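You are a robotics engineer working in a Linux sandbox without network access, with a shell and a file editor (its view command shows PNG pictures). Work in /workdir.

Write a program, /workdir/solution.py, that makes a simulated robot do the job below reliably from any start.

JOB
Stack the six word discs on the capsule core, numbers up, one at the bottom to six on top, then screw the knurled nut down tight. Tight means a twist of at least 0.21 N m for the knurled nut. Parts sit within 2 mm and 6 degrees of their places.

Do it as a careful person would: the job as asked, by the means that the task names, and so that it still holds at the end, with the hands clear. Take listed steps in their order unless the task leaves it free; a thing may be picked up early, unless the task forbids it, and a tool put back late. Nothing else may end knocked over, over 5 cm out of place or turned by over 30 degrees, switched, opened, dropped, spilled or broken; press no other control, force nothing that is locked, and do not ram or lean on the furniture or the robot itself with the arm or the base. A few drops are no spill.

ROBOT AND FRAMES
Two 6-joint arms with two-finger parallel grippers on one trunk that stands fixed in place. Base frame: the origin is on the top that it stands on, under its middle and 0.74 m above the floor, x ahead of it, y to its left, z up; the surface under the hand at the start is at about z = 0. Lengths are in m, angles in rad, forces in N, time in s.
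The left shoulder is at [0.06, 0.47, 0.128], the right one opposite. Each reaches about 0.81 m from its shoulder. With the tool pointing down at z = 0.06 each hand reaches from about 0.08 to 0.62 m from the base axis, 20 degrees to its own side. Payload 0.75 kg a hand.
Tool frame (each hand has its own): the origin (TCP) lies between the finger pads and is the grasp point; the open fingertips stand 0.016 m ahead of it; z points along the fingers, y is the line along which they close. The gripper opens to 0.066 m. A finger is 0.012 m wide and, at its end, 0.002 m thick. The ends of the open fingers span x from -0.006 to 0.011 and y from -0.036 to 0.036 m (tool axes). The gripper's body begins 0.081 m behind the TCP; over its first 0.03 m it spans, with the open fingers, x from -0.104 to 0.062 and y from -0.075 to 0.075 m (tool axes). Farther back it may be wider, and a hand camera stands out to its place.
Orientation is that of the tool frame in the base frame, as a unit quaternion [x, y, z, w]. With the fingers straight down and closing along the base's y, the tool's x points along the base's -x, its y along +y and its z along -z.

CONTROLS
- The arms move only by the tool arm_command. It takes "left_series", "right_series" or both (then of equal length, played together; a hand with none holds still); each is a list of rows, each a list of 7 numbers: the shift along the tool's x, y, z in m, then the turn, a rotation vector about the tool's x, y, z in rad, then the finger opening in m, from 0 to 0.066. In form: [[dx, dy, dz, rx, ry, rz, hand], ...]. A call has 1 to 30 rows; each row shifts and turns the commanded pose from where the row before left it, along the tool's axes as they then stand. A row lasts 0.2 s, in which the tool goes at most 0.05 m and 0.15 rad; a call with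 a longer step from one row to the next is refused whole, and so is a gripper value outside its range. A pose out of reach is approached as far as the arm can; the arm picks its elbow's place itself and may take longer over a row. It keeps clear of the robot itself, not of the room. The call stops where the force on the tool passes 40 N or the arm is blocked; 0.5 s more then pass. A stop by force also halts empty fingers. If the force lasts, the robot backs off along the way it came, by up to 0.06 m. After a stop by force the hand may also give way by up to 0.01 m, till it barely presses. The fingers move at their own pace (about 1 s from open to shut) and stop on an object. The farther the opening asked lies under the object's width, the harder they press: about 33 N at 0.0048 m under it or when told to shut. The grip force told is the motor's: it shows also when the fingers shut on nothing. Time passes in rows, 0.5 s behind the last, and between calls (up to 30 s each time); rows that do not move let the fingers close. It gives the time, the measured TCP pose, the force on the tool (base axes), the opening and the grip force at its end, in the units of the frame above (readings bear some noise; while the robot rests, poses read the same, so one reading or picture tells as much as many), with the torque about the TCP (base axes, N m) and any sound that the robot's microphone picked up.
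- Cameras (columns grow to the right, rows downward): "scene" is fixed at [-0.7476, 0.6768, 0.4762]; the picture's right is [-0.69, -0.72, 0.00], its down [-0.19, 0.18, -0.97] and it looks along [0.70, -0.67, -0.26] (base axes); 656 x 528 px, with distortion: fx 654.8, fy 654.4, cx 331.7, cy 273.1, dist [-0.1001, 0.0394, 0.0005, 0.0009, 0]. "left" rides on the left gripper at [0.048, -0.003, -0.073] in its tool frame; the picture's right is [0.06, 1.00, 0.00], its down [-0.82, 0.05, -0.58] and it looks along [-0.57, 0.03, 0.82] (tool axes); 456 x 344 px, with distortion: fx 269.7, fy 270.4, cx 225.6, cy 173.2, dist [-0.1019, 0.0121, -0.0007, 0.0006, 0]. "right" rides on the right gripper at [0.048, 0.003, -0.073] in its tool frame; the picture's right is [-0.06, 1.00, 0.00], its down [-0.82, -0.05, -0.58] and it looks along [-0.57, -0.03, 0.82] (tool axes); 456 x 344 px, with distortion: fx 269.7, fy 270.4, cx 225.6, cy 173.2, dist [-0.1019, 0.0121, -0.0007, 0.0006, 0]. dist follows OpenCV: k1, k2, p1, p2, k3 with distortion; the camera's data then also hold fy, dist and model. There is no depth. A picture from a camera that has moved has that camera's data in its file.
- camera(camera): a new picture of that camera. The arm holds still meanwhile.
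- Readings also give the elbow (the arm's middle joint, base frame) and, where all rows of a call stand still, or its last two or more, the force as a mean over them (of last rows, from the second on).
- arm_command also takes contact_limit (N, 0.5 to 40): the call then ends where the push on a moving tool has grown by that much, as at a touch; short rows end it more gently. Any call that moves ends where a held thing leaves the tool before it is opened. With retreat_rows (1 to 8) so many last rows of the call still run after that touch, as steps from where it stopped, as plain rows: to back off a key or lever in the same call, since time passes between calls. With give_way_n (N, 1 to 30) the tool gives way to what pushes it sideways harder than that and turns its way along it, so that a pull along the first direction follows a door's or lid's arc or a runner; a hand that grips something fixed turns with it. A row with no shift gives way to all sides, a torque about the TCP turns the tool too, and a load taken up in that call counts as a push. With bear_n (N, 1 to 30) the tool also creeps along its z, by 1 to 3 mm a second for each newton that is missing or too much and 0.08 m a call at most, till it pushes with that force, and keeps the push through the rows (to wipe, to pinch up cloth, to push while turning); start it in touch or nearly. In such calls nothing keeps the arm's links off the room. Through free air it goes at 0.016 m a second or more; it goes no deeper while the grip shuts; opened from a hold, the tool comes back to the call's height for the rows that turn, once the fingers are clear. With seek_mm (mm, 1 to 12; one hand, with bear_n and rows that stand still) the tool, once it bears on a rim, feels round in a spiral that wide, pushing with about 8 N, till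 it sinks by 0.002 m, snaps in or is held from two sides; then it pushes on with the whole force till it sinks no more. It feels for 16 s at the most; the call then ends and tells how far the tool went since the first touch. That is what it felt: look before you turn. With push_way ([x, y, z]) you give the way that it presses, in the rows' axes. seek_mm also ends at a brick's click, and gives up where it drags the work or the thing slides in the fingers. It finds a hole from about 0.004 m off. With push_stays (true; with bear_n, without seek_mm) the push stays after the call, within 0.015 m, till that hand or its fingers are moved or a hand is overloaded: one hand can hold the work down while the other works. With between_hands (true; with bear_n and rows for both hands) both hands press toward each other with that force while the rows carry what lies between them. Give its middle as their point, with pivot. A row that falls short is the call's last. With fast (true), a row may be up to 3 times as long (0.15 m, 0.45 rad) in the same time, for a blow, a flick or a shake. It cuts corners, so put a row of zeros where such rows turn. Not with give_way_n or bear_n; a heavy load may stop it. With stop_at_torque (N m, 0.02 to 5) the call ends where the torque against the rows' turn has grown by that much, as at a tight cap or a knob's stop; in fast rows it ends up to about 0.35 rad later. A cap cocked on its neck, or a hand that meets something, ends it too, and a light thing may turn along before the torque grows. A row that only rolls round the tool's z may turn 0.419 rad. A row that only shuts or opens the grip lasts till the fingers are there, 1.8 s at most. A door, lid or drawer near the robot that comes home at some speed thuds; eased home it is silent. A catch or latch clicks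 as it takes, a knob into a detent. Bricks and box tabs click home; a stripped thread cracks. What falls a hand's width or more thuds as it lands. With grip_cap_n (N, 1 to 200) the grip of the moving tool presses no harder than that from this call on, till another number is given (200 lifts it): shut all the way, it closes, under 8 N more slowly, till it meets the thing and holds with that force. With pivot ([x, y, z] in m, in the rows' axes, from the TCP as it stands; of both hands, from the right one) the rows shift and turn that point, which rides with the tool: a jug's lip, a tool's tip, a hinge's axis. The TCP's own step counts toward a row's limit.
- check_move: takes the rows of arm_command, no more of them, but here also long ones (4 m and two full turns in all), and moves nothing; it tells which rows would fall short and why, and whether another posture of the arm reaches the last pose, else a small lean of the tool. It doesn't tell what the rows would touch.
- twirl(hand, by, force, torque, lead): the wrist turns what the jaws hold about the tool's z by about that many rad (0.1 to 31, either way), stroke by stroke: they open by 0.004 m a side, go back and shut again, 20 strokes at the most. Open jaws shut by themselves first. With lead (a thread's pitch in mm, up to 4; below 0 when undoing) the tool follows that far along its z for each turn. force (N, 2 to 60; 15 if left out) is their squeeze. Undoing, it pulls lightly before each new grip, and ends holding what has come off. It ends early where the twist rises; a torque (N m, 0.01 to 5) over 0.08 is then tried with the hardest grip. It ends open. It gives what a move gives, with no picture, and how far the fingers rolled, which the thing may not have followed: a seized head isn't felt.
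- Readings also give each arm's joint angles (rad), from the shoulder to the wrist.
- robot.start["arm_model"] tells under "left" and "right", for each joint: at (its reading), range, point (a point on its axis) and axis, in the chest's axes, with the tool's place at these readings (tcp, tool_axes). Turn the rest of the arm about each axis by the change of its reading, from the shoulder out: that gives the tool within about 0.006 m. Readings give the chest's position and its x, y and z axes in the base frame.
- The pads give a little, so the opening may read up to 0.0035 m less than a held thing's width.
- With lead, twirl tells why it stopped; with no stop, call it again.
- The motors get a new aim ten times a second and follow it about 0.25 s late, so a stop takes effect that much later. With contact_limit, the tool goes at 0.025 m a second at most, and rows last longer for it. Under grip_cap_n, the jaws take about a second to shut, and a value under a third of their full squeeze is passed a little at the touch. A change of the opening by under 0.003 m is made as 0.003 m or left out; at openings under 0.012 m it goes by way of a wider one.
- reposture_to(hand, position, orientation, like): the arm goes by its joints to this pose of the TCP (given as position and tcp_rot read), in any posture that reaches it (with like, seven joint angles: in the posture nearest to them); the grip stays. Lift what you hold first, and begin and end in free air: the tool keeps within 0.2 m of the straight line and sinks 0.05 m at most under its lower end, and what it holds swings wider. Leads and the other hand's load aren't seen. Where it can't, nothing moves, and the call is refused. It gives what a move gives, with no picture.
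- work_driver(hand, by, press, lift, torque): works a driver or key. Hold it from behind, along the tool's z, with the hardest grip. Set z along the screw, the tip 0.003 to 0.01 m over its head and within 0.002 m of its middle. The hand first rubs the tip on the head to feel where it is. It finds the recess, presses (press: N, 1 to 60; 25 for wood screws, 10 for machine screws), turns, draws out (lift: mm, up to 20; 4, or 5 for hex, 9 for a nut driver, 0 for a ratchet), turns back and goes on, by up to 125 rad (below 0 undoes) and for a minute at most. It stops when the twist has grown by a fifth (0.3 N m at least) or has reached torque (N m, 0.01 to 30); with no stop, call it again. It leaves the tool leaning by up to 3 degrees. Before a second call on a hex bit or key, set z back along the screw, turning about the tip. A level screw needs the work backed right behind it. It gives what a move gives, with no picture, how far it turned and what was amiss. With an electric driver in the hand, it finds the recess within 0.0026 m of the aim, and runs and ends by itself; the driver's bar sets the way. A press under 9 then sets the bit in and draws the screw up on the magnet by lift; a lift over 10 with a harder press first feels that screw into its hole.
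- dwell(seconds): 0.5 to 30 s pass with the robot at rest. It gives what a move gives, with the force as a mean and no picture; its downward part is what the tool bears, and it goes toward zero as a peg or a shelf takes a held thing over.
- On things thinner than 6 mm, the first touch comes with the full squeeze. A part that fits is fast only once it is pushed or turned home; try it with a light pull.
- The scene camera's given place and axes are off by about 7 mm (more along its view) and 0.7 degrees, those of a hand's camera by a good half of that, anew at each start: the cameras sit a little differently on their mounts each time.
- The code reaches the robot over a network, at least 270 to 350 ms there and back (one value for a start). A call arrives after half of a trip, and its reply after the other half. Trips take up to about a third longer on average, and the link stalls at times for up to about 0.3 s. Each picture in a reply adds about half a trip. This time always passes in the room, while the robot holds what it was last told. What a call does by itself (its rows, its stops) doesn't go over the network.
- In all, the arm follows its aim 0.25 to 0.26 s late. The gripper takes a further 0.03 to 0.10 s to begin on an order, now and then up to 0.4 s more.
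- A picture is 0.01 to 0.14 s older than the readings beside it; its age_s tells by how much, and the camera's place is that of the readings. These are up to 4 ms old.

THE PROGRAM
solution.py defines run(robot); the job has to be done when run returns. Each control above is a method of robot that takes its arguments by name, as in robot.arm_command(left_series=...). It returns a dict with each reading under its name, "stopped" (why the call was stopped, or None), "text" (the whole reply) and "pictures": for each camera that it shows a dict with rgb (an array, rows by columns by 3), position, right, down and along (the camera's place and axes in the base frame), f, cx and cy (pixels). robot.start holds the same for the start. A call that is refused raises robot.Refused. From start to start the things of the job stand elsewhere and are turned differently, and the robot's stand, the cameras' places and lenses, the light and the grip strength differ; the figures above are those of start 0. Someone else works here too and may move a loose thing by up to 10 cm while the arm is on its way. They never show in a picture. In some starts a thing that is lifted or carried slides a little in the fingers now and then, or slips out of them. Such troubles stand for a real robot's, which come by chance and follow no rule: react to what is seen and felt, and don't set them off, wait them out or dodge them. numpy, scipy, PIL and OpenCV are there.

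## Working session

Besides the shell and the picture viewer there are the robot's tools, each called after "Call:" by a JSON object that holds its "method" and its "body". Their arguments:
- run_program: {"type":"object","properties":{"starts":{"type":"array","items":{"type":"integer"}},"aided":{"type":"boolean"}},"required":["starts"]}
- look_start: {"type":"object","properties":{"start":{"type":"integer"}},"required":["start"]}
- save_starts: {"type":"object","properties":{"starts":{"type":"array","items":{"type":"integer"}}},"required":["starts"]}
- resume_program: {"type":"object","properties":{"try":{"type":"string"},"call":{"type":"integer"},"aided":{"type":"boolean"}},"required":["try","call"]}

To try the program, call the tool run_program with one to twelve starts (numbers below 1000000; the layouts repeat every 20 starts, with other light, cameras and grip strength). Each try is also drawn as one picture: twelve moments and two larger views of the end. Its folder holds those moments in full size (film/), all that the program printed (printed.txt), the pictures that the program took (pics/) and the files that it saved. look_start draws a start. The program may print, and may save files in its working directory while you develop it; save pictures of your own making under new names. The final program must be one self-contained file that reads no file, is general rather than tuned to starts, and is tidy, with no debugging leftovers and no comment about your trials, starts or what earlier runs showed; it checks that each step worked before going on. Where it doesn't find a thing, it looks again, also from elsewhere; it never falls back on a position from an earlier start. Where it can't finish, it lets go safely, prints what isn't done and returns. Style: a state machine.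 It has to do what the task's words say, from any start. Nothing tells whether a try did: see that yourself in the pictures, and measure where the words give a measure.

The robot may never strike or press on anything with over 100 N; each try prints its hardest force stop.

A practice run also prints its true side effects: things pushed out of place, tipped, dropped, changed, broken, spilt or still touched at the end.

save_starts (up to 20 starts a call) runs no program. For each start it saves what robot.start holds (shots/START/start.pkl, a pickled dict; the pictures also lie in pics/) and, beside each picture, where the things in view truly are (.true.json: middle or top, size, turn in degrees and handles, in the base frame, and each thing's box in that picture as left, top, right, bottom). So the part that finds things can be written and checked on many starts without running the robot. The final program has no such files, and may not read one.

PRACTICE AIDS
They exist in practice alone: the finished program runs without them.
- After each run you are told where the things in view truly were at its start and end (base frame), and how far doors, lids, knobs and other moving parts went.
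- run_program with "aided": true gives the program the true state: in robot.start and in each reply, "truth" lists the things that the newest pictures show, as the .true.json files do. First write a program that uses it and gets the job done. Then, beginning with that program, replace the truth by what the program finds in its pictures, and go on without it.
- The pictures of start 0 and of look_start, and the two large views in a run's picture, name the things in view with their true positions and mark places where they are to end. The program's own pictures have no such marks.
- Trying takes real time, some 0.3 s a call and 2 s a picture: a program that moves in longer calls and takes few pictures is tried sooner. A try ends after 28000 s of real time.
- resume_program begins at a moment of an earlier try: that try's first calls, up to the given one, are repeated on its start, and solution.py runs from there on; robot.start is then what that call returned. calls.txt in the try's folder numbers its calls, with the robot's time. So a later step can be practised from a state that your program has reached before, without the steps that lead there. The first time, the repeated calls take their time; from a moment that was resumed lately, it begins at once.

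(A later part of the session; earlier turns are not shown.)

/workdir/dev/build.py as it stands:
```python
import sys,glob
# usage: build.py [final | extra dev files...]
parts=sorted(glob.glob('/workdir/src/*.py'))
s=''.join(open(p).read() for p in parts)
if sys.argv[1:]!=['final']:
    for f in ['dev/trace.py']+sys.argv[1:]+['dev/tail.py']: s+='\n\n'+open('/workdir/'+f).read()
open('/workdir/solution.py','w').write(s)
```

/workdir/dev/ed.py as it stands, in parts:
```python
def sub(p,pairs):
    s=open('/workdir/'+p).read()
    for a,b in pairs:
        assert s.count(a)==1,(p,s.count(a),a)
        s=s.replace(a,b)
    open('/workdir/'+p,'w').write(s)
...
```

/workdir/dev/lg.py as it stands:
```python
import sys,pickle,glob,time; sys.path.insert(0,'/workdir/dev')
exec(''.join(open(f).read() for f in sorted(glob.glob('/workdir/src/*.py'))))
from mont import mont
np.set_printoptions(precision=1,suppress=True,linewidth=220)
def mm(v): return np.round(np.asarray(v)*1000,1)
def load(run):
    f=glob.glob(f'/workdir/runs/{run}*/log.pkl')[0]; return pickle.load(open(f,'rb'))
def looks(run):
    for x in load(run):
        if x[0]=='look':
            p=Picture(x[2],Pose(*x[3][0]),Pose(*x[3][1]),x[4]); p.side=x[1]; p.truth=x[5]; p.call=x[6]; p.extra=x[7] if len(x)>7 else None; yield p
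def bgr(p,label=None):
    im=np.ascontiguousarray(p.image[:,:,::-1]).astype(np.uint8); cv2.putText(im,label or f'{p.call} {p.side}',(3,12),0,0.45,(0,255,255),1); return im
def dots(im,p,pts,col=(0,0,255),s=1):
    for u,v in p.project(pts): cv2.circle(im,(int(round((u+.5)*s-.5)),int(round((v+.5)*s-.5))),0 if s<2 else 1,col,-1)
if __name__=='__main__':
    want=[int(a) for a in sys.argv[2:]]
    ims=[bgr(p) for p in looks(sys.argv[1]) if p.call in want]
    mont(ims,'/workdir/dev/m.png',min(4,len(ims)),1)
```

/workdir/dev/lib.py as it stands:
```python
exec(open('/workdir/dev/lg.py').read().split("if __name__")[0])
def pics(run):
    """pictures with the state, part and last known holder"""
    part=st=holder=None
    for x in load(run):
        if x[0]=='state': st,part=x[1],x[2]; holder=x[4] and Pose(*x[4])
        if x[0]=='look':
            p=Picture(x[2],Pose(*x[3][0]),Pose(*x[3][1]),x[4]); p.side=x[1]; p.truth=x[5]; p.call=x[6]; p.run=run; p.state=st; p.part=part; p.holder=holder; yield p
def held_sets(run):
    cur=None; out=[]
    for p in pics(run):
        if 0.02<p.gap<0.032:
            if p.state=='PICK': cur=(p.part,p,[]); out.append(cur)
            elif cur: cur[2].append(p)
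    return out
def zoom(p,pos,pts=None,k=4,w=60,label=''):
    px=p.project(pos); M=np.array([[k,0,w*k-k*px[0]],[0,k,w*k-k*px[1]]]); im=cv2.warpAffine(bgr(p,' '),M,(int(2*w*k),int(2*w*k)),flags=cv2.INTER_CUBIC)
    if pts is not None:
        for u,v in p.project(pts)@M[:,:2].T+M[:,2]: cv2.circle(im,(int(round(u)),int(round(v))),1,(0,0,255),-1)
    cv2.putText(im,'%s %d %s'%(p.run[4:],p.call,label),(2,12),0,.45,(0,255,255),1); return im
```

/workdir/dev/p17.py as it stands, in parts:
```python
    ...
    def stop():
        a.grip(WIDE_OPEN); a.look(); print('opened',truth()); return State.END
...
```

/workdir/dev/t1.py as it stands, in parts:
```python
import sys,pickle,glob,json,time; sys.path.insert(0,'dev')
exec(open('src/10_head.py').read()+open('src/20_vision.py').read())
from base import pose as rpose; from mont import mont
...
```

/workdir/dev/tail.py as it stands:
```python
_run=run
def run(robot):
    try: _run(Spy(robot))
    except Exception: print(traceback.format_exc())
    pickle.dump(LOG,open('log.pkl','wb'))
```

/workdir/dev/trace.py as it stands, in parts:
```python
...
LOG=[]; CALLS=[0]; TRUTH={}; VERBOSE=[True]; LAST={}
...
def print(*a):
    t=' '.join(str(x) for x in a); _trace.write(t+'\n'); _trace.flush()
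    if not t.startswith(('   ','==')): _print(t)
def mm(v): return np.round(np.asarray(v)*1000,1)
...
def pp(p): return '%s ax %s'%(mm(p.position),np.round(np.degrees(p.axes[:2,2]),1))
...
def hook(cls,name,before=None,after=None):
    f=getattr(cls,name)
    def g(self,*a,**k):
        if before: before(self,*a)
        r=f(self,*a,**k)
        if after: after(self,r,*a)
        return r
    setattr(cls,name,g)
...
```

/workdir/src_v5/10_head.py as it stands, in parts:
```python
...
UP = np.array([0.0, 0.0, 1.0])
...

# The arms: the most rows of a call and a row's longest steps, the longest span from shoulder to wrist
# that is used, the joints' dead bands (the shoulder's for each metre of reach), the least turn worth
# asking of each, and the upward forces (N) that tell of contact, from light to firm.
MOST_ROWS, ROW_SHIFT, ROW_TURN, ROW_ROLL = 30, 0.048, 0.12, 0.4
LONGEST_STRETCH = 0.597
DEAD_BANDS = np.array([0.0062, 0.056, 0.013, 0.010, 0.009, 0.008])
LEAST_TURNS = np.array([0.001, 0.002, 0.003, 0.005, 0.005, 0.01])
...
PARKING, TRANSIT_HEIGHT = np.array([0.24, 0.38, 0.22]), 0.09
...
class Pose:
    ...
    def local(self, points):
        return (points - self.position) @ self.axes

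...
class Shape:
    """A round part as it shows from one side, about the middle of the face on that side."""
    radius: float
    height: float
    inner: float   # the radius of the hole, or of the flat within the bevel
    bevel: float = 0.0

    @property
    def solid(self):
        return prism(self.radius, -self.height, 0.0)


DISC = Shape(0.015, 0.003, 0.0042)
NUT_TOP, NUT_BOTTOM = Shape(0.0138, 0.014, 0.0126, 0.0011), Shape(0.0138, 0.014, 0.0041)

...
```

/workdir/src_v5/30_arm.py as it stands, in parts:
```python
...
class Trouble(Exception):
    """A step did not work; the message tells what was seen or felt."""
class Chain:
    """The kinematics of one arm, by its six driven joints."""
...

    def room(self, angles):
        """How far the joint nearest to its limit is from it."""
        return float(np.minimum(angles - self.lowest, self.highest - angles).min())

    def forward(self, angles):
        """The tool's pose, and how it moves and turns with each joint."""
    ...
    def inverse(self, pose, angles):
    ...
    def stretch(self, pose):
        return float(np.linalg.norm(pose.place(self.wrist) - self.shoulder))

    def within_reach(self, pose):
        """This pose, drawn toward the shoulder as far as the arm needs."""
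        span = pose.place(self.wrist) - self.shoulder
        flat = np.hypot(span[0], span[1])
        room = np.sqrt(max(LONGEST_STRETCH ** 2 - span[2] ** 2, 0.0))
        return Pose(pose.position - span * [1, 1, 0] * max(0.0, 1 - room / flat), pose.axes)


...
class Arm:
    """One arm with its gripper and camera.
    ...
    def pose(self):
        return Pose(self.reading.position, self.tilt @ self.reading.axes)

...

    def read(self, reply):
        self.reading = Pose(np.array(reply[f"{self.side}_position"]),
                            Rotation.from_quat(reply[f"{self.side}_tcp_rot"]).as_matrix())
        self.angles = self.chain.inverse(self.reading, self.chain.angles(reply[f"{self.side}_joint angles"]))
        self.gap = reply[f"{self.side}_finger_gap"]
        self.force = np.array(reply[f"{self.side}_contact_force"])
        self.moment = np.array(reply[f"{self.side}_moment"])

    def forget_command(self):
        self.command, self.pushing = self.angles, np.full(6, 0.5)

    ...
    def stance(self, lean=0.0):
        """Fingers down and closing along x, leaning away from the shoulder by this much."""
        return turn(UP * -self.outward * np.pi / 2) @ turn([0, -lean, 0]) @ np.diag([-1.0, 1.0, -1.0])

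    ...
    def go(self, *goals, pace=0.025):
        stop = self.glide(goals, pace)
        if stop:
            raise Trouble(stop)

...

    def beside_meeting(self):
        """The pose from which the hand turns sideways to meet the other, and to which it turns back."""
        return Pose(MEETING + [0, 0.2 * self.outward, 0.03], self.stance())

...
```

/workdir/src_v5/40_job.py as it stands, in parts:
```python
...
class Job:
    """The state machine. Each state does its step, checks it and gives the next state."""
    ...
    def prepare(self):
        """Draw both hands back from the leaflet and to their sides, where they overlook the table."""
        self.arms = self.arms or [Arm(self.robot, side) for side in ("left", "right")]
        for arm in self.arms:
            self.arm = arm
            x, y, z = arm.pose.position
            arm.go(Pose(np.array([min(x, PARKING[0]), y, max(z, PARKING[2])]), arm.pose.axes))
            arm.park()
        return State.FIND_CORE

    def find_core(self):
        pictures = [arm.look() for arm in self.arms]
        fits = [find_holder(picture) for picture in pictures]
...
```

```bash
cd /workdir && cat > dev/p21.py <<'EOF'
def run(robot):
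    j=Job(robot)
    def after(a,r,*_): 
        x=[x for x in LOG if x[0]=='arm_command']
        if x: print('q read',np.round(np.array(x[-1][2][a.side+'_joint angles'])*100),'mine',np.round(a.angles*100),'cmd',np.round(a.command*100),mm(a.pose.position),'stretch %.4f'%a.chain.stretch(a.pose), len(x[-1][1][a.side+'_series']))
    hook(Arm,'play',after=after)
    try: j.prepare()
    except Trouble as t: print(t); print([x for x in LOG if x[0]=='arm_command'][-1][1:3])
EOF
python dev/build.py dev/p21.py; python - <<'EOF'
exec(open('/workdir/dev/lib.py').read())
st=pickle.load(open('/workdir/shots/165/start.pkl','rb'))
c=Chain(st['arm_model']['left'],np.array(st['chest position']))
q=c.rest.copy()
for e in np.arange(0,0.7,0.05):
    q[2]=e; print('%.2f %.4f'%(e,c.stretch(c.forward(q)[0])))
EOF
```

```text
0.00 0.6030
0.05 0.6043
0.10 0.6052
0.15 0.6057
0.20 0.6059
0.25 0.6056
0.30 0.6050
0.35 0.6041
0.40 0.6027
0.45 0.6010
0.50 0.5988
0.55 0.5964
0.60 0.5935
0.65 0.5903
```

Call:
{"method": "run_program", "body": {"starts": [165], "aided": true}}

```text
start 165: the program ran to its end; ended at 3 s after 3 calls; force stops 0; side effects: none; picture: runs/059_start165/film.png
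truly, at the start (base frame, m): word disc middle [0.208, -0.022, 0.019], turned -44.0 degrees; word disc middle [0.29, -0.045, 0.019], turned -62.0 degrees; word disc middle [0.179, 0.03, 0.019], turned -53.0 degrees; word disc middle [0.231, 0.06, 0.019], turned -80.0 degrees; word disc middle [0.238, -0.074, 0.019], turned -35.0 degrees; word disc middle [0.26, 0.008, 0.019], turned -71.0 degrees; knurled nut middle [0.372, -0.236, 0.007], turned 162.0 degrees; disc stand middle [0.234, -0.007, 0.01], turned -60.0 degrees; capsule core middle [0.285, -0.15, 0.028], turned -90.0 degrees; capsule leaflet middle [0.525, -0.24, 0.133], turned -97.0 degrees
truly, at the end (base frame, m): word disc middle [0.208, -0.022, 0.019], turned -44.0 degrees; word disc middle [0.29, -0.045, 0.019], turned -62.0 degrees; word disc middle [0.179, 0.03, 0.019], turned -53.0 degrees; word disc middle [0.231, 0.06, 0.019], turned -80.0 degrees; word disc middle [0.238, -0.074, 0.019], turned -35.0 degrees; word disc middle [0.26, 0.008, 0.019], turned -71.0 degrees; knurled nut middle [0.372, -0.236, 0.007], turned 162.0 degrees; disc stand middle [0.234, -0.007, 0.01], turned -60.0 degrees; capsule core middle [0.285, -0.15, 0.028], turned -90.0 degrees; capsule leaflet middle [0.525, -0.24, 0.133], turned -97.0 degrees
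925, 0.623]\nright_elbow: [0.052, -0.4758, 0.4339]\nleft joints allow a turn about the tool's z of: [4.189, -1.745]\nchest position: [-0.0, -0.0, 0.1279]\nchest axes: [[1.0, 0.0, 0.0], [0.0, 1.0, 0.0], [0.0, 0.0, 1.0]]", 'time': 2.5, 'left_position': [0.2446, -0.0116, 0.2316], 'left_tcp_rot': [0.007, 1.0, 0.016, -0.005], 'left_contact_force': [3.3, -8.0, 7.0], 'left_moment': [-0.18, 0.03, -0.06], 'left_finger_gap': 0.066, 'left_grasp_force': 0.0, 'left_joint angles': [1.206, 0.929, 0.0, 0.035, 0.0, 2.211, 1.19], 'left_elbow': [0.1589, 0.212, 0.2601], 'right_position': [0.2788, -0.3112, 0.3344], 'right_tcp_rot': [-0.002, 1.0, -0.004, -0.005], 'right_contact_force': [2.3, 0.4, 1.7], 'right_moment': [-0.13, 0.09, -0.04], 'right_finger_gap': 0.066, 'right_grasp_force': 0.0, 'right_joint angles': [0.627, -0.227, 0.0, 1.457, 0.002, 1.925, 0.623], 'right_elbow': [0.052, -0.4758, 0.4339], "left joints allow a turn about the tool's z of": [4.189, -1.745], 'chest position': [-0.0, -0.0, 0.1279], 'chest axes': [[1.0, 0.0, 0.0], [0.0, 1.0, 0.0], [0.0, 0.0, 1.0]], 'truth': [{'name': 'word disc', 'centre': [0.208, -0.022, 0.019], 'size': [0.03, 0.03, 0.003], 'yaw': -44.0, 'tilt': 0, 'foot_top_z': [0.017, 0.02]}, {'name': 'word disc', 'centre': [0.29, -0.045, 0.019], 'size': [0.03, 0.03, 0.003], 'yaw': -62.0, 'tilt': 0, 'foot_top_z': [0.017, 0.02]}, {'name': 'word disc', 'centre': [0.179, 0.03, 0.019], 'size': [0.03, 0.03, 0.003], 'yaw': -53.0, 'tilt': 0, 'foot_top_z': [0.017, 0.02]}, {'name': 'word disc', 'centre': [0.231, 0.06, 0.019], 'size': [0.03, 0.03, 0.003], 'yaw': -80.0, 'tilt': 0, 'foot_top_z': [0.017, 0.02]}, {'name': 'word disc', 'centre': [0.238, -0.074, 0.019], 'size': [0.03, 0.03, 0.003], 'yaw': -35.0, 'tilt': 0, 'foot_top_z': [0.017, 0.02]}, {'name': 'word disc', 'centre':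 [0.26, 0.008, 0.019], 'size': [0.03, 0.03, 0.003], 'yaw': -71.0, 'tilt': 0, 'foot_top_z': [0.017, 0.02]}, {'name': 'knurled nut', 'centre': [0.372, -0.236, 0.007], 'size': [0.028, 0.028, 0.014], 'yaw': 162.0, 'tilt': 0, 'foot_top_z': [0.0, 0.014]}, {'name': 'disc stand', 'centre': [0.234, -0.007, 0.01], 'size': [0.176, 0.112, 0.02], 'yaw': -60.0, 'tilt': 0, 'foot_top_z': [0.0, 0.02]}, {'name': 'capsule core', 'centre': [0.285, -0.15, 0.028], 'size': [0.027, 0.031, 0.04], 'yaw': -90.0, 'tilt': 0, 'foot_top_z': [0.008, 0.048]}, {'name': 'capsule leaflet', 'centre': [0.525, -0.24, 0.133], 'size': [0.42, 0.193, 0.265], 'yaw': -97.0, 'tilt': 0, 'foot_top_z': [0.0, 0.265]}], 'pictures': {}})
```

```bash
cd /workdir && python - <<'EOF'
exec(open('dev/ed.py').read())
sub('src/10_head.py',[
("""# The arms: the most rows of a call and a row's longest steps, the longest span from shoulder to wrist
# that is used, the joints' dead bands (the shoulder's for each metre of reach), the least turn worth
# asking of each, and the upward forces (N) that tell of contact, from light to firm.
""","""# The arms: the most rows of a call and a row's longest steps, the longest span from shoulder to wrist
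# that is used, the elbow's angle under which it counts as straight, the joints' dead bands (the
# shoulder's for each metre of reach), the least turn worth asking of each, and the upward forces (N)
# that tell of contact, from light to firm.
"""),
("LONGEST_STRETCH = 0.597\n","LONGEST_STRETCH, STRAIGHT_ELBOW = 0.597, 0.4\n"),
])
sub('src/30_arm.py',[
("""    def room(self, angles):
""","""    def readings(self, angles):
        \"\"\"These angles as the robot tells them, for all seven joints.\"\"\"
        readings = np.zeros(7)
        readings[self.driven] = angles * self.signs
        return readings.tolist()

    def room(self, angles):
"""),
("""    def read(self, reply):
""","""    @property
    def straight(self):
        \"\"\"Whether the elbow is so straight that rows could bend it the wrong way, into its stop.\"\"\"
        return self.angles[2] < STRAIGHT_ELBOW

    def read(self, reply):
"""),
("""    def beside_meeting(self):
""","""    def bend_elbow(self, goal):
        \"\"\"Go by the joints to a pose, with the elbow bent the right way.\"\"\"
        goal = self.chain.within_reach(Pose(goal.position, self.tilt.T @ goal.axes))
        angles = self.chain.inverse(goal, self.angles + np.eye(6)[2] * 2 * STRAIGHT_ELBOW)
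        reply = self.robot.reposture_to(hand=self.side, position=goal.position.tolist(),
                                        orientation=Rotation.from_matrix(goal.axes).as_quat().tolist(),
                                        like=self.chain.readings(angles))
        self.read(reply)
        self.forget_command()
        if reply["stopped"] or self.straight:
            raise Trouble(reply["stopped"] or f"the {self.side} elbow stays straight")

    def beside_meeting(self):
"""),
])
sub('src/40_job.py',[
("""            arm.go(Pose(np.array([min(x, PARKING[0]), y, max(z, PARKING[2])]), arm.pose.axes))
""","""            back = Pose(np.array([min(x, PARKING[0]), y, max(z, PARKING[2])]), arm.pose.axes)
            if arm.straight:
                arm.bend_elbow(back)
            else:
                arm.go(back)
"""),
])
EOF
cat > dev/p21.py <<'EOF'
def run(robot):
    j=Job(robot)
    def after(a,r,*_): 
        x=[x for x in LOG if x[0] in('arm_command','reposture_to')]
        if x: print(x[-1][0],a.side,'q',np.round(a.angles*100),'cmd',np.round(a.command*100),mm(a.pose.position),'stretch %.4f'%a.chain.stretch(a.pose),x[-1][2]['time'],a.force)
    hook(Arm,'play',after=after); hook(Arm,'bend_elbow',after=after)
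    j.prepare(); j.find_core(); print(pp(j.holder))
    for x in LOG:
        if x[0]=='reposture_to': print(x[1],x[2]['text'][:300])
EOF
python dev/build.py dev/p21.py
```

```text
(no output)
```

Call:
{"method": "run_program", "body": {"starts": [165,185,245,13], "aided": true}}

```text
start 165: the program ran to its end; ended at 3 s after 3 calls; force stops 0; side effects: none; picture: runs/060_start165/film.png
truly, at the start (base frame, m): word disc middle [0.208, -0.022, 0.019], turned -44.0 degrees; word disc middle [0.29, -0.045, 0.019], turned -62.0 degrees; word disc middle [0.179, 0.03, 0.019], turned -53.0 degrees; word disc middle [0.231, 0.06, 0.019], turned -80.0 degrees; word disc middle [0.238, -0.074, 0.019], turned -35.0 degrees; word disc middle [0.26, 0.008, 0.019], turned -71.0 degrees; knurled nut middle [0.372, -0.236, 0.007], turned 162.0 degrees; disc stand middle [0.234, -0.007, 0.01], turned -60.0 degrees; capsule core middle [0.285, -0.15, 0.028], turned -90.0 degrees; capsule leaflet middle [0.525, -0.24, 0.133], turned -97.0 degrees
truly, at the end (base frame, m): word disc middle [0.208, -0.022, 0.019], turned -44.0 degrees; word disc middle [0.29, -0.045, 0.019], turned -62.0 degrees; word disc middle [0.179, 0.03, 0.019], turned -53.0 degrees; word disc middle [0.231, 0.06, 0.019], turned -80.0 degrees; word disc middle [0.238, -0.074, 0.019], turned -35.0 degrees; word disc middle [0.26, 0.008, 0.019], turned -71.0 degrees; knurled nut middle [0.372, -0.236, 0.007], turned 162.0 degrees; disc stand middle [0.234, -0.007, 0.01], turned -60.0 degrees; capsule core middle [0.285, -0.15, 0.028], turned -90.0 degrees; capsule leaflet middle [0.525, -0.24, 0.133], turned -97.0 degrees
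Traceback (most recent call last):
  File "solution.py", line 1662, in run
    try: _run(Spy(robot))
         ~~~~^^^^^^^^^^^^
  File "solution.py", line 1655, in run
    j.prepare(); j.find_core(); print(pp(j.holder))
    ~~~~~~~~~^^
  File "solution.py", line 1608, in g
    r=f(self,*a,**k)
  File "solution.py", line 1020, in prepare
    arm.bend_elbow(back)
    ~~~~~~~~~~~~~~^^^^^^
  File "solution.py", line 1608, in g
    r=f(self,*a,**k)
  File "solution.py", line 871, in bend_elbow
    raise Trouble(reply["stopped"] or f"the {self.side} elbow stays straight")
<run_path>.Trouble: the left elbow stays straight

start 185: the program ran to its end; ended at 14 s after 8 calls; force stops 0; side effects: none; picture: runs/060_start185/film.png
truly, at the start (base frame, m): word disc middle [0.208, -0.022, 0.019], turned -44.0 degrees; word disc middle [0.29, -0.045, 0.019], turned -62.0 degrees; word disc middle [0.179, 0.03, 0.019], turned -53.0 degrees; word disc middle [0.231, 0.06, 0.019], turned -80.0 degrees; word disc middle [0.238, -0.074, 0.019], turned -35.0 degrees; word disc middle [0.26, 0.008, 0.019], turned -71.0 degrees; knurled nut middle [0.372, -0.236, 0.007], turned 162.0 degrees; disc stand middle [0.234, -0.007, 0.01], turned -60.0 degrees; capsule core middle [0.285, -0.15, 0.028], turned -90.0 degrees; capsule leaflet middle [0.525, -0.24, 0.133], turned -97.0 degrees
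truly, at the end (base frame, m): word disc middle [0.208, -0.022, 0.019], turned -44.0 degrees; word disc middle [0.29, -0.045, 0.019], turned -62.0 degrees; word disc middle [0.179, 0.03, 0.019], turned -53.0 degrees; word disc middle [0.231, 0.06, 0.019], turned -80.0 degrees; word disc middle [0.238, -0.074, 0.019], turned -35.0 degrees; word disc middle [0.26, 0.008, 0.019], turned -71.0 degrees; knurled nut middle [0.372, -0.236, 0.007], turned 162.0 degrees; capsule core middle [0.285, -0.15, 0.028], turned -90.0 degrees; capsule leaflet middle [0.525, -0.24, 0.133], turned -97.0 degrees; boxed capsule kit middle [0.573, -0.617, 0.066], turned -89.0 degrees; disc stand middle [0.234, -0.007, 0.01], turned -60.0 degrees
reposture_to left q [ 121.   65.   69.    0.  186. -120.] cmd [ 121.   65.   69.    0.  186. -120.] [241.1  -5.9 201.6] stretch 0.5877 2.3 [  6.6 -15.7   4.5]
arm_command left q [ 44. -54. 210.   2. 158. 113.] cmd [ 46. -52. 209.   0. 158. 111.] [236.7 381.7 219.8] stretch 0.3515 6.7 [ 3.7 -1.5  2.3]
arm_command right q [ 81. -26. 150.  -0. 192.  81.] cmd [ 81. -26. 150.   0. 191.  81.] [ 240.6 -280.1  330.8] stretch 0.4820 8.5 [4.2 4.2 4. ]
arm_command right q [  46.  -53.  209.    0.  157. -112.] cmd [  46.  -53.  209.    0.  158. -111.] [ 240.7 -380.1  219.9] stretch 0.3539 12.6 [2.6 1.6 4. ]
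[ 287.4 -128.8    9. ] ax [ 0.4 -3. ]
{'hand': 'left', 'position': [0.24, -0.0039, 0.22], 'orientation': [0.0029998410126393835, 0.9999470042131279, 0.00899952303791815, -0.003999788016852511], 'like': [1.2072933676979913, 0.6169123885085992, 0.0, 0.6787819690118772, 0.0019023076217352455, 1.8657578194202438, 1.2010083544410874]} time: 2.3
left_position: [0.2411, -0.0059, 0.2016]
left_tcp_rot: [0.005, 1.0, 0.026, -0.01]
left_contact_force: [6.6, -15.7, 4.5]
left_moment: [0.13, -0.03, -0.03]
left_finger_gap: 0.066
left_grasp_force: 0.1
left_joint angles: [1.208, 0.651, 0.0, 0.684, 0.0, 1.864, 1.197]
left_elbow: [0.141, 0.256,

start 245: the program ran to its end; ended at 14 s after 8 calls; force stops 0; side effects: none; picture: runs/060_start245/film.png
truly, at the start (base frame, m): word disc middle [0.208, -0.022, 0.019], turned -44.0 degrees; word disc middle [0.29, -0.045, 0.019], turned -62.0 degrees; word disc middle [0.179, 0.03, 0.019], turned -53.0 degrees; word disc middle [0.231, 0.06, 0.019], turned -80.0 degrees; word disc middle [0.238, -0.074, 0.019], turned -35.0 degrees; word disc middle [0.26, 0.008, 0.019], turned -71.0 degrees; knurled nut middle [0.372, -0.236, 0.007], turned 162.0 degrees; disc stand middle [0.234, -0.007, 0.01], turned -60.0 degrees; capsule core middle [0.285, -0.15, 0.028], turned -90.0 degrees; capsule leaflet middle [0.525, -0.24, 0.133], turned -97.0 degrees
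truly, at the end (base frame, m): word disc middle [0.208, -0.022, 0.019], turned -44.0 degrees; word disc middle [0.29, -0.045, 0.019], turned -62.0 degrees; word disc middle [0.179, 0.03, 0.019], turned -53.0 degrees; word disc middle [0.231, 0.06, 0.019], turned -80.0 degrees; word disc middle [0.238, -0.074, 0.019], turned -35.0 degrees; word disc middle [0.26, 0.008, 0.019], turned -71.0 degrees; knurled nut middle [0.372, -0.236, 0.007], turned 162.0 degrees; capsule core middle [0.285, -0.15, 0.028], turned -90.0 degrees; capsule leaflet middle [0.525, -0.24, 0.133], turned -97.0 degrees; boxed capsule kit middle [0.573, -0.617, 0.066], turned -89.0 degrees; disc stand middle [0.234, -0.007, 0.01], turned -60.0 degrees
reposture_to left q [ 121.   64.   69.    0.  186. -120.] cmd [ 121.   64.   69.    0.  186. -120.] [241.2  -4.6 202. ] stretch 0.5874 2.3 [  6.  -15.5   4.7]
arm_command left q [ 43. -54. 210.   3. 158. 114.] cmd [ 46. -52. 209.   0. 158. 111.] [237.2 383.8 219.1] stretch 0.3511 6.7 [ 3.6 -2.2  2.3]
arm_command right q [ 78. -31. 161.  -0. 186.  78.] cmd [ 78. -31. 161.  -0. 186.  78.] [ 240.4 -293.1  311.7] stretch 0.4611 8.5 [4.1 3.7 4. ]
arm_command right q [  46.  -53.  209.    0.  157. -112.] cmd [  46.  -53.  209.   -0.  157. -111.] [ 240.7 -379.9  219.8] stretch 0.3541 12.5 [3.3 2.4 3. ]
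[ 286.  -133.8    8.6] ax [ 0.  -2.2]
{'hand': 'left', 'position': [0.24, -0.0024, 0.22], 'orientation': [0.003999774019151696, 0.9999435047879242, 0.008999491543091315, -0.003999774019151696], 'like': [1.206424035467176, 0.6085425015629503, 0.0, 0.693190649494466, 0.0017284655229758187, 1.8598593009419029, 1.197956200606649]} time: 2.3
left_position: [0.2412, -0.0046, 0.202]
left_tcp_rot: [0.005, 1.0, 0.027, -0.011]
left_contact_force: [6.0, -15.5, 4.7]
left_moment: [0.11, 0.0, -0.02]
left_finger_gap: 0.0661
left_grasp_force: 0.0
left_joint angles: [1.206, 0.644, 0.0, 0.693, 0.003, 1.862, 1.196]
left_elbow: [0.1408, 0.25

start 13: the program ran to its end; ended at 14 s after 8 calls; force stops 0; side effects: none; picture: runs/060_start13/film.png
truly, at the start (base frame, m): word disc middle [0.144, 0.131, 0.019], turned -72.0 degrees; word disc middle [0.206, 0.073, 0.019], turned -90.0 degrees; word disc middle [0.142, 0.191, 0.019], turned -81.0 degrees; word disc middle [0.202, 0.193, 0.019], turned -108.0 degrees; word disc middle [0.146, 0.071, 0.019], turned -63.0 degrees; word disc middle [0.204, 0.133, 0.019], turned -99.0 degrees; knurled nut middle [0.173, -0.083, 0.007], turned -179.0 degrees; capsule core middle [0.285, 0.05, 0.028], turned -90.0 degrees; capsule leaflet middle [0.476, -0.021, 0.133], turned -87.0 degrees; disc stand middle [0.174, 0.132, 0.01], turned -88.0 degrees
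truly, at the end (base frame, m): word disc middle [0.144, 0.131, 0.019], turned -72.0 degrees; word disc middle [0.206, 0.073, 0.019], turned -90.0 degrees; word disc middle [0.142, 0.191, 0.019], turned -81.0 degrees; word disc middle [0.202, 0.193, 0.019], turned -108.0 degrees; word disc middle [0.146, 0.071, 0.019], turned -63.0 degrees; word disc middle [0.204, 0.133, 0.019], turned -99.0 degrees; knurled nut middle [0.173, -0.083, 0.007], turned -179.0 degrees; disc stand middle [0.174, 0.132, 0.01], turned -88.0 degrees; boxed capsule kit middle [0.573, -0.417, 0.066], turned -89.0 degrees; capsule core middle [0.285, 0.05, 0.028], turned -90.0 degrees; boxed capsule kit middle [0.577, -0.42, 0.022], turned -90.0 degrees; boxed capsule kit middle [0.582, -0.543, 0.022], turned -88.0 degrees
arm_command left q [ 84. -26. 161.  -0. 180. -84.] cmd [ 84. -27. 162.   0. 180. -85.] [240.4 267.9 298.3] stretch 0.4601 2.8 [ 4.1 -4.9  4. ]
arm_command left q [ 46. -53. 209.   0. 158. 112.] cmd [ 46. -53. 209.   0. 158. 111.] [240.3 380.7 220.4] stretch 0.3546 6.8 [ 1.7 -1.2  1.5]
reposture_to right q [121.  65.  69.   0. 186. 120.] cmd [121.  65.  69.   0. 186. 120.] [240.4   6.6 200.7] stretch 0.5872 8.2 [ 5.7 16.   4.8]
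arm_command right q [  43.  -54.  210.    3.  158. -114.] cmd [  46.  -52.  209.    0.  158. -111.] [ 237.9 -383.4  220.3] stretch 0.3524 12.7 [5.1 1.4 2.8]
[285.2  52.   -9.1] ax [-0.2  0.2]
{'hand': 'right', 'position': [0.24, 0.0036, 0.22], 'orientation': [-0.0019999380028828512, 0.9999690014414254, -0.006999783010089978, -0.0029999070043242766], 'like': [1.2071049534312113, 0.6092262351960145, 0.0, 0.6925529908344331, 0.001291971264663899, 1.8552796672276175, 1.2027643374051158]} time: 8.2
left_position: [0.2402, 0.3808, 0.2202]
left_tcp_rot: [0.708, 0.707, -0.001, 0.0]
left_contact_force: [1.8, -1.0, 1.6]
left_moment: [0.0, -0.06, -0.01]
left_finger_gap: 0.0661
left_grasp_force: 0.0
left_joint angles: [0.457, -0.525, 0.0, 2.087, 0.002, 1.58, -1.117]
left_elbow: [-0.0289, 0.
```

```bash
cd /workdir && python - <<'EOF'
exec(open('/workdir/dev/lib.py').read())
for x in load('060_start165'):
    if x[0]=='reposture_to': print(x[1]); print(x[2]['text']); print({k:v for k,v in x[2].items() if k not in('text','truth','pictures')})
for x in load('060_start185'):
    if x[0]=='reposture_to': print(x[2]['text'])
EOF
```

```text
{'hand': 'left', 'position': [0.24, -0.0069, 0.22], 'orientation': [0.00299988900616012, 0.9999630020533734, 0.006999741014373614, -0.003999852008213493], 'like': [1.2087520841009423, 0.6318977638570775, 0.0, 0.6517251099543664, 0.0032812415068116827, 1.874040566910982, 1.2029791568911647]}
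time: 2.4
left_position: [0.2475, -0.0134, 0.2167]
left_tcp_rot: [0.005, 1.0, 0.029, -0.011]
left_contact_force: [3.6, -8.2, 6.8]
left_moment: [-0.15, -0.05, -0.01]
left_finger_gap: 0.066
left_grasp_force: 0.0
left_joint angles: [1.201, 0.958, 0.0, 0.035, 0.002, 2.211, 1.192]
left_elbow: [0.1609, 0.209, 0.2521]
right_position: [0.2788, -0.3112, 0.3344]
right_tcp_rot: [-0.002, 1.0, -0.004, -0.005]
right_contact_force: [2.4, 0.5, 1.8]
right_moment: [-0.13, 0.09, -0.04]
right_finger_gap: 0.066
right_grasp_force: 0.0
right_joint angles: [0.627, -0.227, 0.0, 1.457, 0.002, 1.925, 0.623]
right_elbow: [0.052, -0.4758, 0.4339]
chest position: [-0.0, -0.0, 0.1279]
chest axes: [[1.0, 0.0, 0.0], [0.0, 1.0, 0.0], [0.0, 0.0, 1.0]]
{'stopped': None, 'time': 2.4, 'left_position': [0.2475, -0.0134, 0.2167], 'left_tcp_rot': [0.005, 1.0, 0.029, -0.011], 'left_contact_force': [3.6, -8.2, 6.8], 'left_moment': [-0.15, -0.05, -0.01], 'left_finger_gap': 0.066, 'left_grasp_force': 0.0, 'left_joint angles': [1.201, 0.958, 0.0, 0.035, 0.002, 2.211, 1.192], 'left_elbow': [0.1609, 0.209, 0.2521], 'right_position': [0.2788, -0.3112, 0.3344], 'right_tcp_rot': [-0.002, 1.0, -0.004, -0.005], 'right_contact_force': [2.4, 0.5, 1.8], 'right_moment': [-0.13, 0.09, -0.04], 'right_finger_gap': 0.066, 'right_grasp_force': 0.0, 'right_joint angles': [0.627, -0.227, 0.0, 1.457, 0.002, 1.925, 0.623], 'right_elbow': [0.052, -0.4758, 0.4339], 'chest position': [-0.0, -0.0, 0.1279], 'chest axes': [[1.0, 0.0, 0.0], [0.0, 1.0, 0.0], [0.0, 0.0, 1.0]]}
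time: 2.3
left_position: [0.2411, -0.0059, 0.2016]
left_tcp_rot: [0.005, 1.0, 0.026, -0.01]
left_contact_force: [6.6, -15.7, 4.5]
left_moment: [0.13, -0.03, -0.03]
left_finger_gap: 0.066
left_grasp_force: 0.1
left_joint angles: [1.208, 0.651, 0.0, 0.684, 0.0, 1.864, 1.197]
left_elbow: [0.141, 0.256, 0.3308]
right_position: [0.3104, -0.2803, 0.3316]
right_tcp_rot: [-0.001, 1.0, -0.004, -0.005]
right_contact_force: [-0.1, 0.9, 0.3]
right_moment: [-0.04, 0.04, 0.0]
right_finger_gap: 0.066
right_grasp_force: 0.1
right_joint angles: [0.648, -0.086, 0.0, 1.318, 0.0, 1.923, 0.646]
right_elbow: [0.0871, -0.4501, 0.4319]
chest position: [-0.0, -0.0, 0.128]
chest axes: [[1.0, 0.0, 0.0], [0.0, 1.0, 0.0], [0.0, 0.0, 1.0]]
```

```bash
cd /workdir && python - <<'EOF'
exec(open('dev/ed.py').read())
sub('src/30_arm.py',[
("""    def bend_elbow(self, goal):
        \"\"\"Go by the joints to a pose, with the elbow bent the right way.\"\"\"
        goal = self.chain.within_reach(Pose(goal.position, self.tilt.T @ goal.axes))
        angles = self.chain.inverse(goal, self.angles + np.eye(6)[2] * 2 * STRAIGHT_ELBOW)
        reply = self.robot.reposture_to(hand=self.side, position=goal.position.tolist(),
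                                        orientation=Rotation.from_matrix(goal.axes).as_quat().tolist(),
                                        like=self.chain.readings(angles))
        self.read(reply)
        self.forget_command()
""","""    def bend_elbow(self):
        \"\"\"Draw the hand in by the joints, so far that the elbow has to bend the right way.\"\"\"
        inward = (self.chain.shoulder - self.reading.position) * [1, 1, 0]
        goal = Pose(self.reading.position + 0.3 * inward + UP * 0.02, self.reading.axes)
        angles = self.chain.inverse(goal, self.angles + np.eye(6)[2])
        reply = self.robot.reposture_to(hand=self.side, position=goal.position.tolist(),
                                        orientation=Rotation.from_matrix(goal.axes).as_quat().tolist(),
                                        like=self.chain.readings(angles))
        self.read(reply)
        self.command, self.pushing = angles, np.float64(angles > self.command)
"""),
])
sub('src/40_job.py',[
("""            x, y, z = arm.pose.position
            back = Pose(np.array([min(x, PARKING[0]), y, max(z, PARKING[2])]), arm.pose.axes)
            if arm.straight:
                arm.bend_elbow(back)
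            else:
                arm.go(back)
""","""            if arm.straight:
                arm.bend_elbow()
            x, y, z = arm.pose.position
            arm.go(Pose(np.array([min(x, PARKING[0]), y, max(z, PARKING[2])]), arm.pose.axes))
"""),
])
EOF
python dev/build.py dev/p21.py; python - <<'EOF'
exec(open('/workdir/dev/lib.py').read())
st=pickle.load(open('/workdir/shots/165/start.pkl','rb'))
c=Chain(st['arm_model']['left'],np.array(st['chest position']))
q=c.rest.copy(); p=c.forward(q)[0]
g=Pose(p.position+0.3*(c.shoulder-p.position)*[1,1,0]+UP*0.02,p.axes)
q1=c.inverse(g,q+np.eye(6)[2]); print(np.round(q1*100))
for s in np.linspace(0,1,7): 
    f=c.forward(q+(q1-q)*s)[0]; print(mm(f.position),np.round(f.axes[:,2]*100))
EOF
```

```text
[ 112.    5.  148.    0.  163. -112.]
[288.1  -6.9 218.3] [  -1.    1. -100.]
[282.9   4.  233.8] [  -1.    1. -100.]
[274.9  20.8 245. ] [  -1.    1. -100.]
[264.3  42.9 251.4] [  -1.    1. -100.]
[251.3  70.  252.6] [  -1.    1. -100.]
[236.4 101.2 248.3] [  -1.    1. -100.]
[219.7 136.2 238.3] [  -1.    1. -100.]
```

Call:
{"method": "run_program", "body": {"starts": [165,185,13], "aided": true}}

```text
start 165: the program ran to its end; ended at 4 s after 3 calls; force stops 0; side effects: none; picture: runs/061_start165/film.png
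truly, at the start (base frame, m): word disc middle [0.208, -0.022, 0.019], turned -44.0 degrees; word disc middle [0.29, -0.045, 0.019], turned -62.0 degrees; word disc middle [0.179, 0.03, 0.019], turned -53.0 degrees; word disc middle [0.231, 0.06, 0.019], turned -80.0 degrees; word disc middle [0.238, -0.074, 0.019], turned -35.0 degrees; word disc middle [0.26, 0.008, 0.019], turned -71.0 degrees; knurled nut middle [0.372, -0.236, 0.007], turned 162.0 degrees; disc stand middle [0.234, -0.007, 0.01], turned -60.0 degrees; capsule core middle [0.285, -0.15, 0.028], turned -90.0 degrees; capsule leaflet middle [0.525, -0.24, 0.133], turned -97.0 degrees
truly, at the end (base frame, m): word disc middle [0.208, -0.022, 0.019], turned -44.0 degrees; word disc middle [0.29, -0.045, 0.019], turned -62.0 degrees; word disc middle [0.179, 0.03, 0.019], turned -53.0 degrees; word disc middle [0.231, 0.06, 0.019], turned -80.0 degrees; word disc middle [0.238, -0.074, 0.019], turned -35.0 degrees; word disc middle [0.26, 0.008, 0.019], turned -71.0 degrees; knurled nut middle [0.372, -0.236, 0.007], turned 162.0 degrees; disc stand middle [0.234, -0.007, 0.01], turned -60.0 degrees; capsule core middle [0.285, -0.15, 0.028], turned -90.0 degrees; capsule leaflet middle [0.525, -0.24, 0.133], turned -97.0 degrees
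Traceback (most recent call last):
  File "solution.py", line 1661, in run
    try: _run(Spy(robot))
         ~~~~^^^^^^^^^^^^
  File "solution.py", line 1654, in run
    j.prepare(); j.find_core(); print(pp(j.holder))
    ~~~~~~~~~^^
  File "solution.py", line 1607, in g
    r=f(self,*a,**k)
  File "solution.py", line 1019, in prepare
    arm.bend_elbow()
    ~~~~~~~~~~~~~~^^
  File "solution.py", line 1607, in g
    r=f(self,*a,**k)
  File "solution.py", line 872, in bend_elbow
    raise Trouble(reply["stopped"] or f"the {self.side} elbow stays straight")
<run_path>.Trouble: the left elbow stays straight

start 185: the program ran to its end; ended at 14 s after 8 calls; force stops 0; side effects: none; picture: runs/061_start185/film.png
truly, at the start (base frame, m): word disc middle [0.208, -0.022, 0.019], turned -44.0 degrees; word disc middle [0.29, -0.045, 0.019], turned -62.0 degrees; word disc middle [0.179, 0.03, 0.019], turned -53.0 degrees; word disc middle [0.231, 0.06, 0.019], turned -80.0 degrees; word disc middle [0.238, -0.074, 0.019], turned -35.0 degrees; word disc middle [0.26, 0.008, 0.019], turned -71.0 degrees; knurled nut middle [0.372, -0.236, 0.007], turned 162.0 degrees; disc stand middle [0.234, -0.007, 0.01], turned -60.0 degrees; capsule core middle [0.285, -0.15, 0.028], turned -90.0 degrees; capsule leaflet middle [0.525, -0.24, 0.133], turned -97.0 degrees
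truly, at the end (base frame, m): word disc middle [0.208, -0.022, 0.019], turned -44.0 degrees; word disc middle [0.29, -0.045, 0.019], turned -62.0 degrees; word disc middle [0.179, 0.03, 0.019], turned -53.0 degrees; word disc middle [0.231, 0.06, 0.019], turned -80.0 degrees; word disc middle [0.238, -0.074, 0.019], turned -35.0 degrees; word disc middle [0.26, 0.008, 0.019], turned -71.0 degrees; knurled nut middle [0.372, -0.236, 0.007], turned 162.0 degrees; capsule core middle [0.285, -0.15, 0.028], turned -90.0 degrees; capsule leaflet middle [0.525, -0.24, 0.133], turned -97.0 degrees; boxed capsule kit middle [0.573, -0.617, 0.066], turned -89.0 degrees; disc stand middle [0.234, -0.007, 0.01], turned -60.0 degrees
reposture_to left q [ 112.    7.  148.    0.  164. -111.] cmd [ 112.    4.  148.    0.  164. -112.] [220.7 135.6 230.3] stretch 0.4849 3.1 [ 3.7 -7.3  3.3]
reposture_to left q [ 112.    7.  148.    0.  164. -111.] cmd [ 112.    4.  148.    0.  164. -112.] [220.7 135.6 230.3] stretch 0.4849 3.1 [ 3.7 -7.3  3.3]
arm_command left q [ 46. -53. 209.  -1. 158. 111.] cmd [ 46. -54. 209.  -0. 159. 111.] [238.6 382.1 220.4] stretch 0.3539 7.2 [ 4.3 -1.5  1.9]
arm_command right q [ 81. -26. 150.  -0. 192.  81.] cmd [ 81. -26. 150.   0. 191.  81.] [ 240.3 -280.   331.6] stretch 0.4823 9.1 [5.  4.2 4.1]
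arm_command right q [  46.  -53.  209.    0.  157. -111.] cmd [  46.  -53.  209.    0.  158. -111.] [ 240.7 -380.5  218.7] stretch 0.3529 13.1 [3.2 2.1 3.4]
[ 288.3 -129.8    9.2] ax [-0.1 -2.3]
{'hand': 'left', 'position': [0.21974, 0.13827, 0.23909999999999998], 'orientation': [0.0029998410126393835, 0.9999470042131279, 0.00899952303791815, -0.003999788016852511], 'like': [1.122229338895552, 0.04320904266101852, 0.0, 1.4818873935452275, 0.00013358350200203654, 1.6364350069711338, 1.115428943389251]} time: 3.1
left_position: [0.2207, 0.1356, 0.2303]
left_tcp_rot: [0.004, 1.0, 0.019, -0.009]
left_contact_force: [3.7, -7.3, 3.3]
left_moment: [0.19, 0.03, 0.04]
left_finger_gap: 0.066
left_grasp_force: 0.1
left_joint angles: [1.124, 0.066, 0.0, 1.484, 0.0, 1.635, 1.115]
left_elbow: [0.094, 0.3989, 0

start 13: the program ran to its end; ended at 14 s after 8 calls; force stops 0; side effects: none; picture: runs/061_start13/film.png
truly, at the start (base frame, m): word disc middle [0.144, 0.131, 0.019], turned -72.0 degrees; word disc middle [0.206, 0.073, 0.019], turned -90.0 degrees; word disc middle [0.142, 0.191, 0.019], turned -81.0 degrees; word disc middle [0.202, 0.193, 0.019], turned -108.0 degrees; word disc middle [0.146, 0.071, 0.019], turned -63.0 degrees; word disc middle [0.204, 0.133, 0.019], turned -99.0 degrees; knurled nut middle [0.173, -0.083, 0.007], turned -179.0 degrees; capsule core middle [0.285, 0.05, 0.028], turned -90.0 degrees; capsule leaflet middle [0.476, -0.021, 0.133], turned -87.0 degrees; disc stand middle [0.174, 0.132, 0.01], turned -88.0 degrees
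truly, at the end (base frame, m): word disc middle [0.144, 0.131, 0.019], turned -72.0 degrees; word disc middle [0.206, 0.073, 0.019], turned -90.0 degrees; word disc middle [0.142, 0.191, 0.019], turned -81.0 degrees; word disc middle [0.202, 0.193, 0.019], turned -108.0 degrees; word disc middle [0.146, 0.071, 0.019], turned -63.0 degrees; word disc middle [0.204, 0.133, 0.019], turned -99.0 degrees; knurled nut middle [0.173, -0.083, 0.007], turned -179.0 degrees; disc stand middle [0.174, 0.132, 0.01], turned -88.0 degrees; boxed capsule kit middle [0.573, -0.417, 0.066], turned -89.0 degrees; capsule core middle [0.285, 0.05, 0.028], turned -90.0 degrees; boxed capsule kit middle [0.577, -0.42, 0.022], turned -90.0 degrees; boxed capsule kit middle [0.582, -0.543, 0.022], turned -88.0 degrees; capsule leaflet middle [0.476, -0.021, 0.133], turned -87.0 degrees
arm_command left q [ 84. -26. 161.   0. 180. -84.] cmd [ 84. -27. 162.   0. 180. -85.] [240.5 268.5 297.8] stretch 0.4598 2.8 [ 4.7 -4.3  4.2]
arm_command left q [ 46. -52. 209.  -0. 158. 111.] cmd [ 46. -53. 209.   0. 158. 111.] [240.5 379.8 220. ] stretch 0.3545 6.8 [ 2.7 -2.9  2.9]
reposture_to right q [112.   7. 148.   0. 164. 111.] cmd [112.   4. 148.  -0. 163. 112.] [ 221.1 -136.4  230.6] stretch 0.4850 9.1 [4.2 8.2 3.2]
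reposture_to right q [112.   7. 148.   0. 164. 111.] cmd [112.   4. 148.  -0. 163. 112.] [ 221.1 -136.4  230.6] stretch 0.4850 9.1 [4.2 8.2 3.2]
arm_command right q [  46.  -53.  209.   -1.  158. -111.] cmd [  46.  -54.  209.   -1.  158. -111.] [ 239.7 -381.9  220.7] stretch 0.3545 13.2 [4.6 2.2 2.9]
[284.4  52.7  -9.6] ax [-0.4  0.1]
{'hand': 'right', 'position': [0.22037, -0.13848, 0.23959999999999998], 'orientation': [-0.0019999380028828512, 0.9999690014414254, -0.006999783010089978, -0.0029999070043242766], 'like': [1.120295181561779, 0.0406728830563105, 0.0, 1.4836267415308755, -0.00011375804747471458, 1.6328150369087688, 1.1155793100397673]} time: 9.1
left_position: [0.2403, 0.3799, 0.2196]
left_tcp_rot: [0.707, 0.707, -0.001, 0.002]
left_contact_force: [2.6, -2.3, 2.3]
left_moment: [0.12, 0.13, 0.0]
left_finger_gap: 0.0661
left_grasp_force: 0.0
left_joint angles: [0.463, -0.525, 0.0, 2.091, 0.0, 1.574, -1.11]
left_elbow: [-0.029, 0.513
```

```bash
cd /workdir && python - <<'EOF'
exec(open('/workdir/dev/lib.py').read())
for x in load('061_start165'):
    if x[0]=='reposture_to': print(x[1]); print(x[2]['text'])
st=pickle.load(open('/workdir/shots/165/start.pkl','rb'))
print(st['text'][:900]); print(st['arm_model']['left'])
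EOF
```

```text
{'hand': 'left', 'position': [0.2196, 0.13617, 0.2385], 'orientation': [0.00299988900616012, 0.9999630020533734, 0.006999741014373614, -0.003999852008213493], 'like': [1.1240172059247637, 0.04718890296780911, 0.0, 1.4784010381458974, 0.0017453239092432055, 1.6322896163670189, 1.1173575022828925]}
time: 3.4
left_position: [0.2816, 0.0063, 0.2405]
left_tcp_rot: [0.003, 1.0, 0.006, -0.004]
left_contact_force: [3.6, -6.7, 5.9]
left_moment: [-0.12, -0.09, 0.03]
left_finger_gap: 0.066
left_grasp_force: 0.0
left_joint angles: [1.124, 0.911, 0.0, 0.033, 0.003, 2.211, 1.119]
left_elbow: [0.1779, 0.223, 0.2651]
right_position: [0.2788, -0.3112, 0.3344]
right_tcp_rot: [-0.002, 1.0, -0.004, -0.005]
right_contact_force: [2.3, 0.4, 1.6]
right_moment: [-0.12, 0.08, -0.04]
right_finger_gap: 0.066
right_grasp_force: 0.0
right_joint angles: [0.627, -0.227, 0.0, 1.457, 0.002, 1.925, 0.623]
right_elbow: [0.052, -0.4758, 0.4339]
chest position: [-0.0, -0.0, 0.1279]
chest axes: [[1.0, 0.0, 0.0], [0.0, 1.0, 0.0], [0.0, 0.0, 1.0]]
time: 0.0
left_position: [0.288, -0.0069, 0.2185]
left_tcp_rot: [0.003, 1.0, 0.007, -0.004]
left_contact_force: [-0.4, 0.8, -0.2]
left_moment: [0.13, 0.08, 0.0]
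left_finger_gap: 0.066
left_grasp_force: 0.1
left_joint angles: [1.124, 0.885, 0.0, 0.176, 0.0, 2.096, 1.119]
left_elbow: [0.1769, 0.226, 0.272]
right_position: [0.2789, -0.3112, 0.3345]
right_tcp_rot: [-0.002, 1.0, -0.004, -0.005]
right_contact_force: [0.3, 0.6, 0.0]
right_moment: [0.04, 0.0, -0.01]
right_finger_gap: 0.066
right_grasp_force: 0.0
right_joint angles: [0.627, -0.227, 0.0, 1.456, 0.002, 1.927, 0.623]
right_elbow: [0.052, -0.4758, 0.4339]
chest position: [-0.0, -0.0, 0.1279]
chest axes: [[1.0, 0.0, 0.0], [0.0, 1.0, 0.0], [0.0, 0.0, 1.0]]
{'at': [1.12452, 0.88558, 0.0, 0.17541, 0.0007, 2.09666, 1.11841], 'range': [[-3.05433, 3.05433], [-1.81514, 1.22173], [0.0, 0.0], [0.03491, 3.10669], [-3.05433, 3.05433], [-1.8326, 2.19911], [-3.05433, 3.05433]], 'point': [[0.06, 0.47, -0.048], [0.06, 0.47, 0.0], [0.06, 0.47, 0.0], [0.1765, 0.2265, 0.1438], [0.2519, 0.069, 0.2413], [0.2895, -0.0098, 0.2901], [0.2887, -0.0083, 0.1854]], 'axis': [[0.0, 0.0, -1.0], [0.9021, 0.4316, 0.0], [0.0, 0.0, 0.0], [0.9021, 0.4316, 0.0], [-0.3767, 0.7874, -0.4879], [0.9022, 0.4312, -0.0007], [0.0076, -0.0143, 0.9999]], 'slides': [False, False, False, False, False, False, False], 'tcp': [0.2881, -0.0069, 0.0904], 'tool_axes': [[-1.0, 0.0057, 0.0069], [0.0058, 0.9999, 0.0143], [-0.0068, 0.0143, -0.9999]]}
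```

```bash
cd /workdir && cat > dev/p22.py <<'EOF'
def run(robot):
    a=Arm(robot,'left')
    def st(tag,r):
        a.read(r); print(tag,r['time'],r['stopped'],r['left_joint angles'],r['left_position'],[l for l in r['text'].split('\n') if not l.startswith(('left_','right_','chest','time'))])
        return r['left_joint angles'][3]>0.5
    inward=(a.chain.shoulder-a.reading.position)*[1,1,0]
    goal=Pose(a.reading.position+0.3*inward+UP*0.02,a.reading.axes)
    angles=a.chain.inverse(goal,a.angles+np.eye(6)[2])
    row=[*a.reading.local(goal.position).tolist(),0,0,0,0.066]
    print('check',robot.check_move(left_series=[row])['text'][:500])
    q=Rotation.from_matrix(goal.axes).as_quat().tolist()
    for k in range(3):
        try:
            if st('repost%d'%k,robot.reposture_to(hand='left',position=goal.position.tolist(),orientation=q,like=a.chain.readings(angles))): return
        except robot.Refused as e: print('refused',e)
        print('check',robot.check_move(left_series=[[0.0]*6+[0.066]])['text'][:500])
    try:
        if st('nolike',robot.reposture_to(hand='left',position=goal.position.tolist(),orientation=q)): return
    except robot.Refused as e: print('refused',e)
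    park=Pose(PARKING,a.stance()); angles=a.chain.inverse(park,angles)
    try:
        if st('park',robot.reposture_to(hand='left',position=park.position.tolist(),orientation=Rotation.from_matrix(park.axes).as_quat().tolist(),like=a.chain.readings(angles))): return
    except robot.Refused as e: print('refused',e)
EOF
python dev/build.py dev/p22.py
```

```text
(no output)
```

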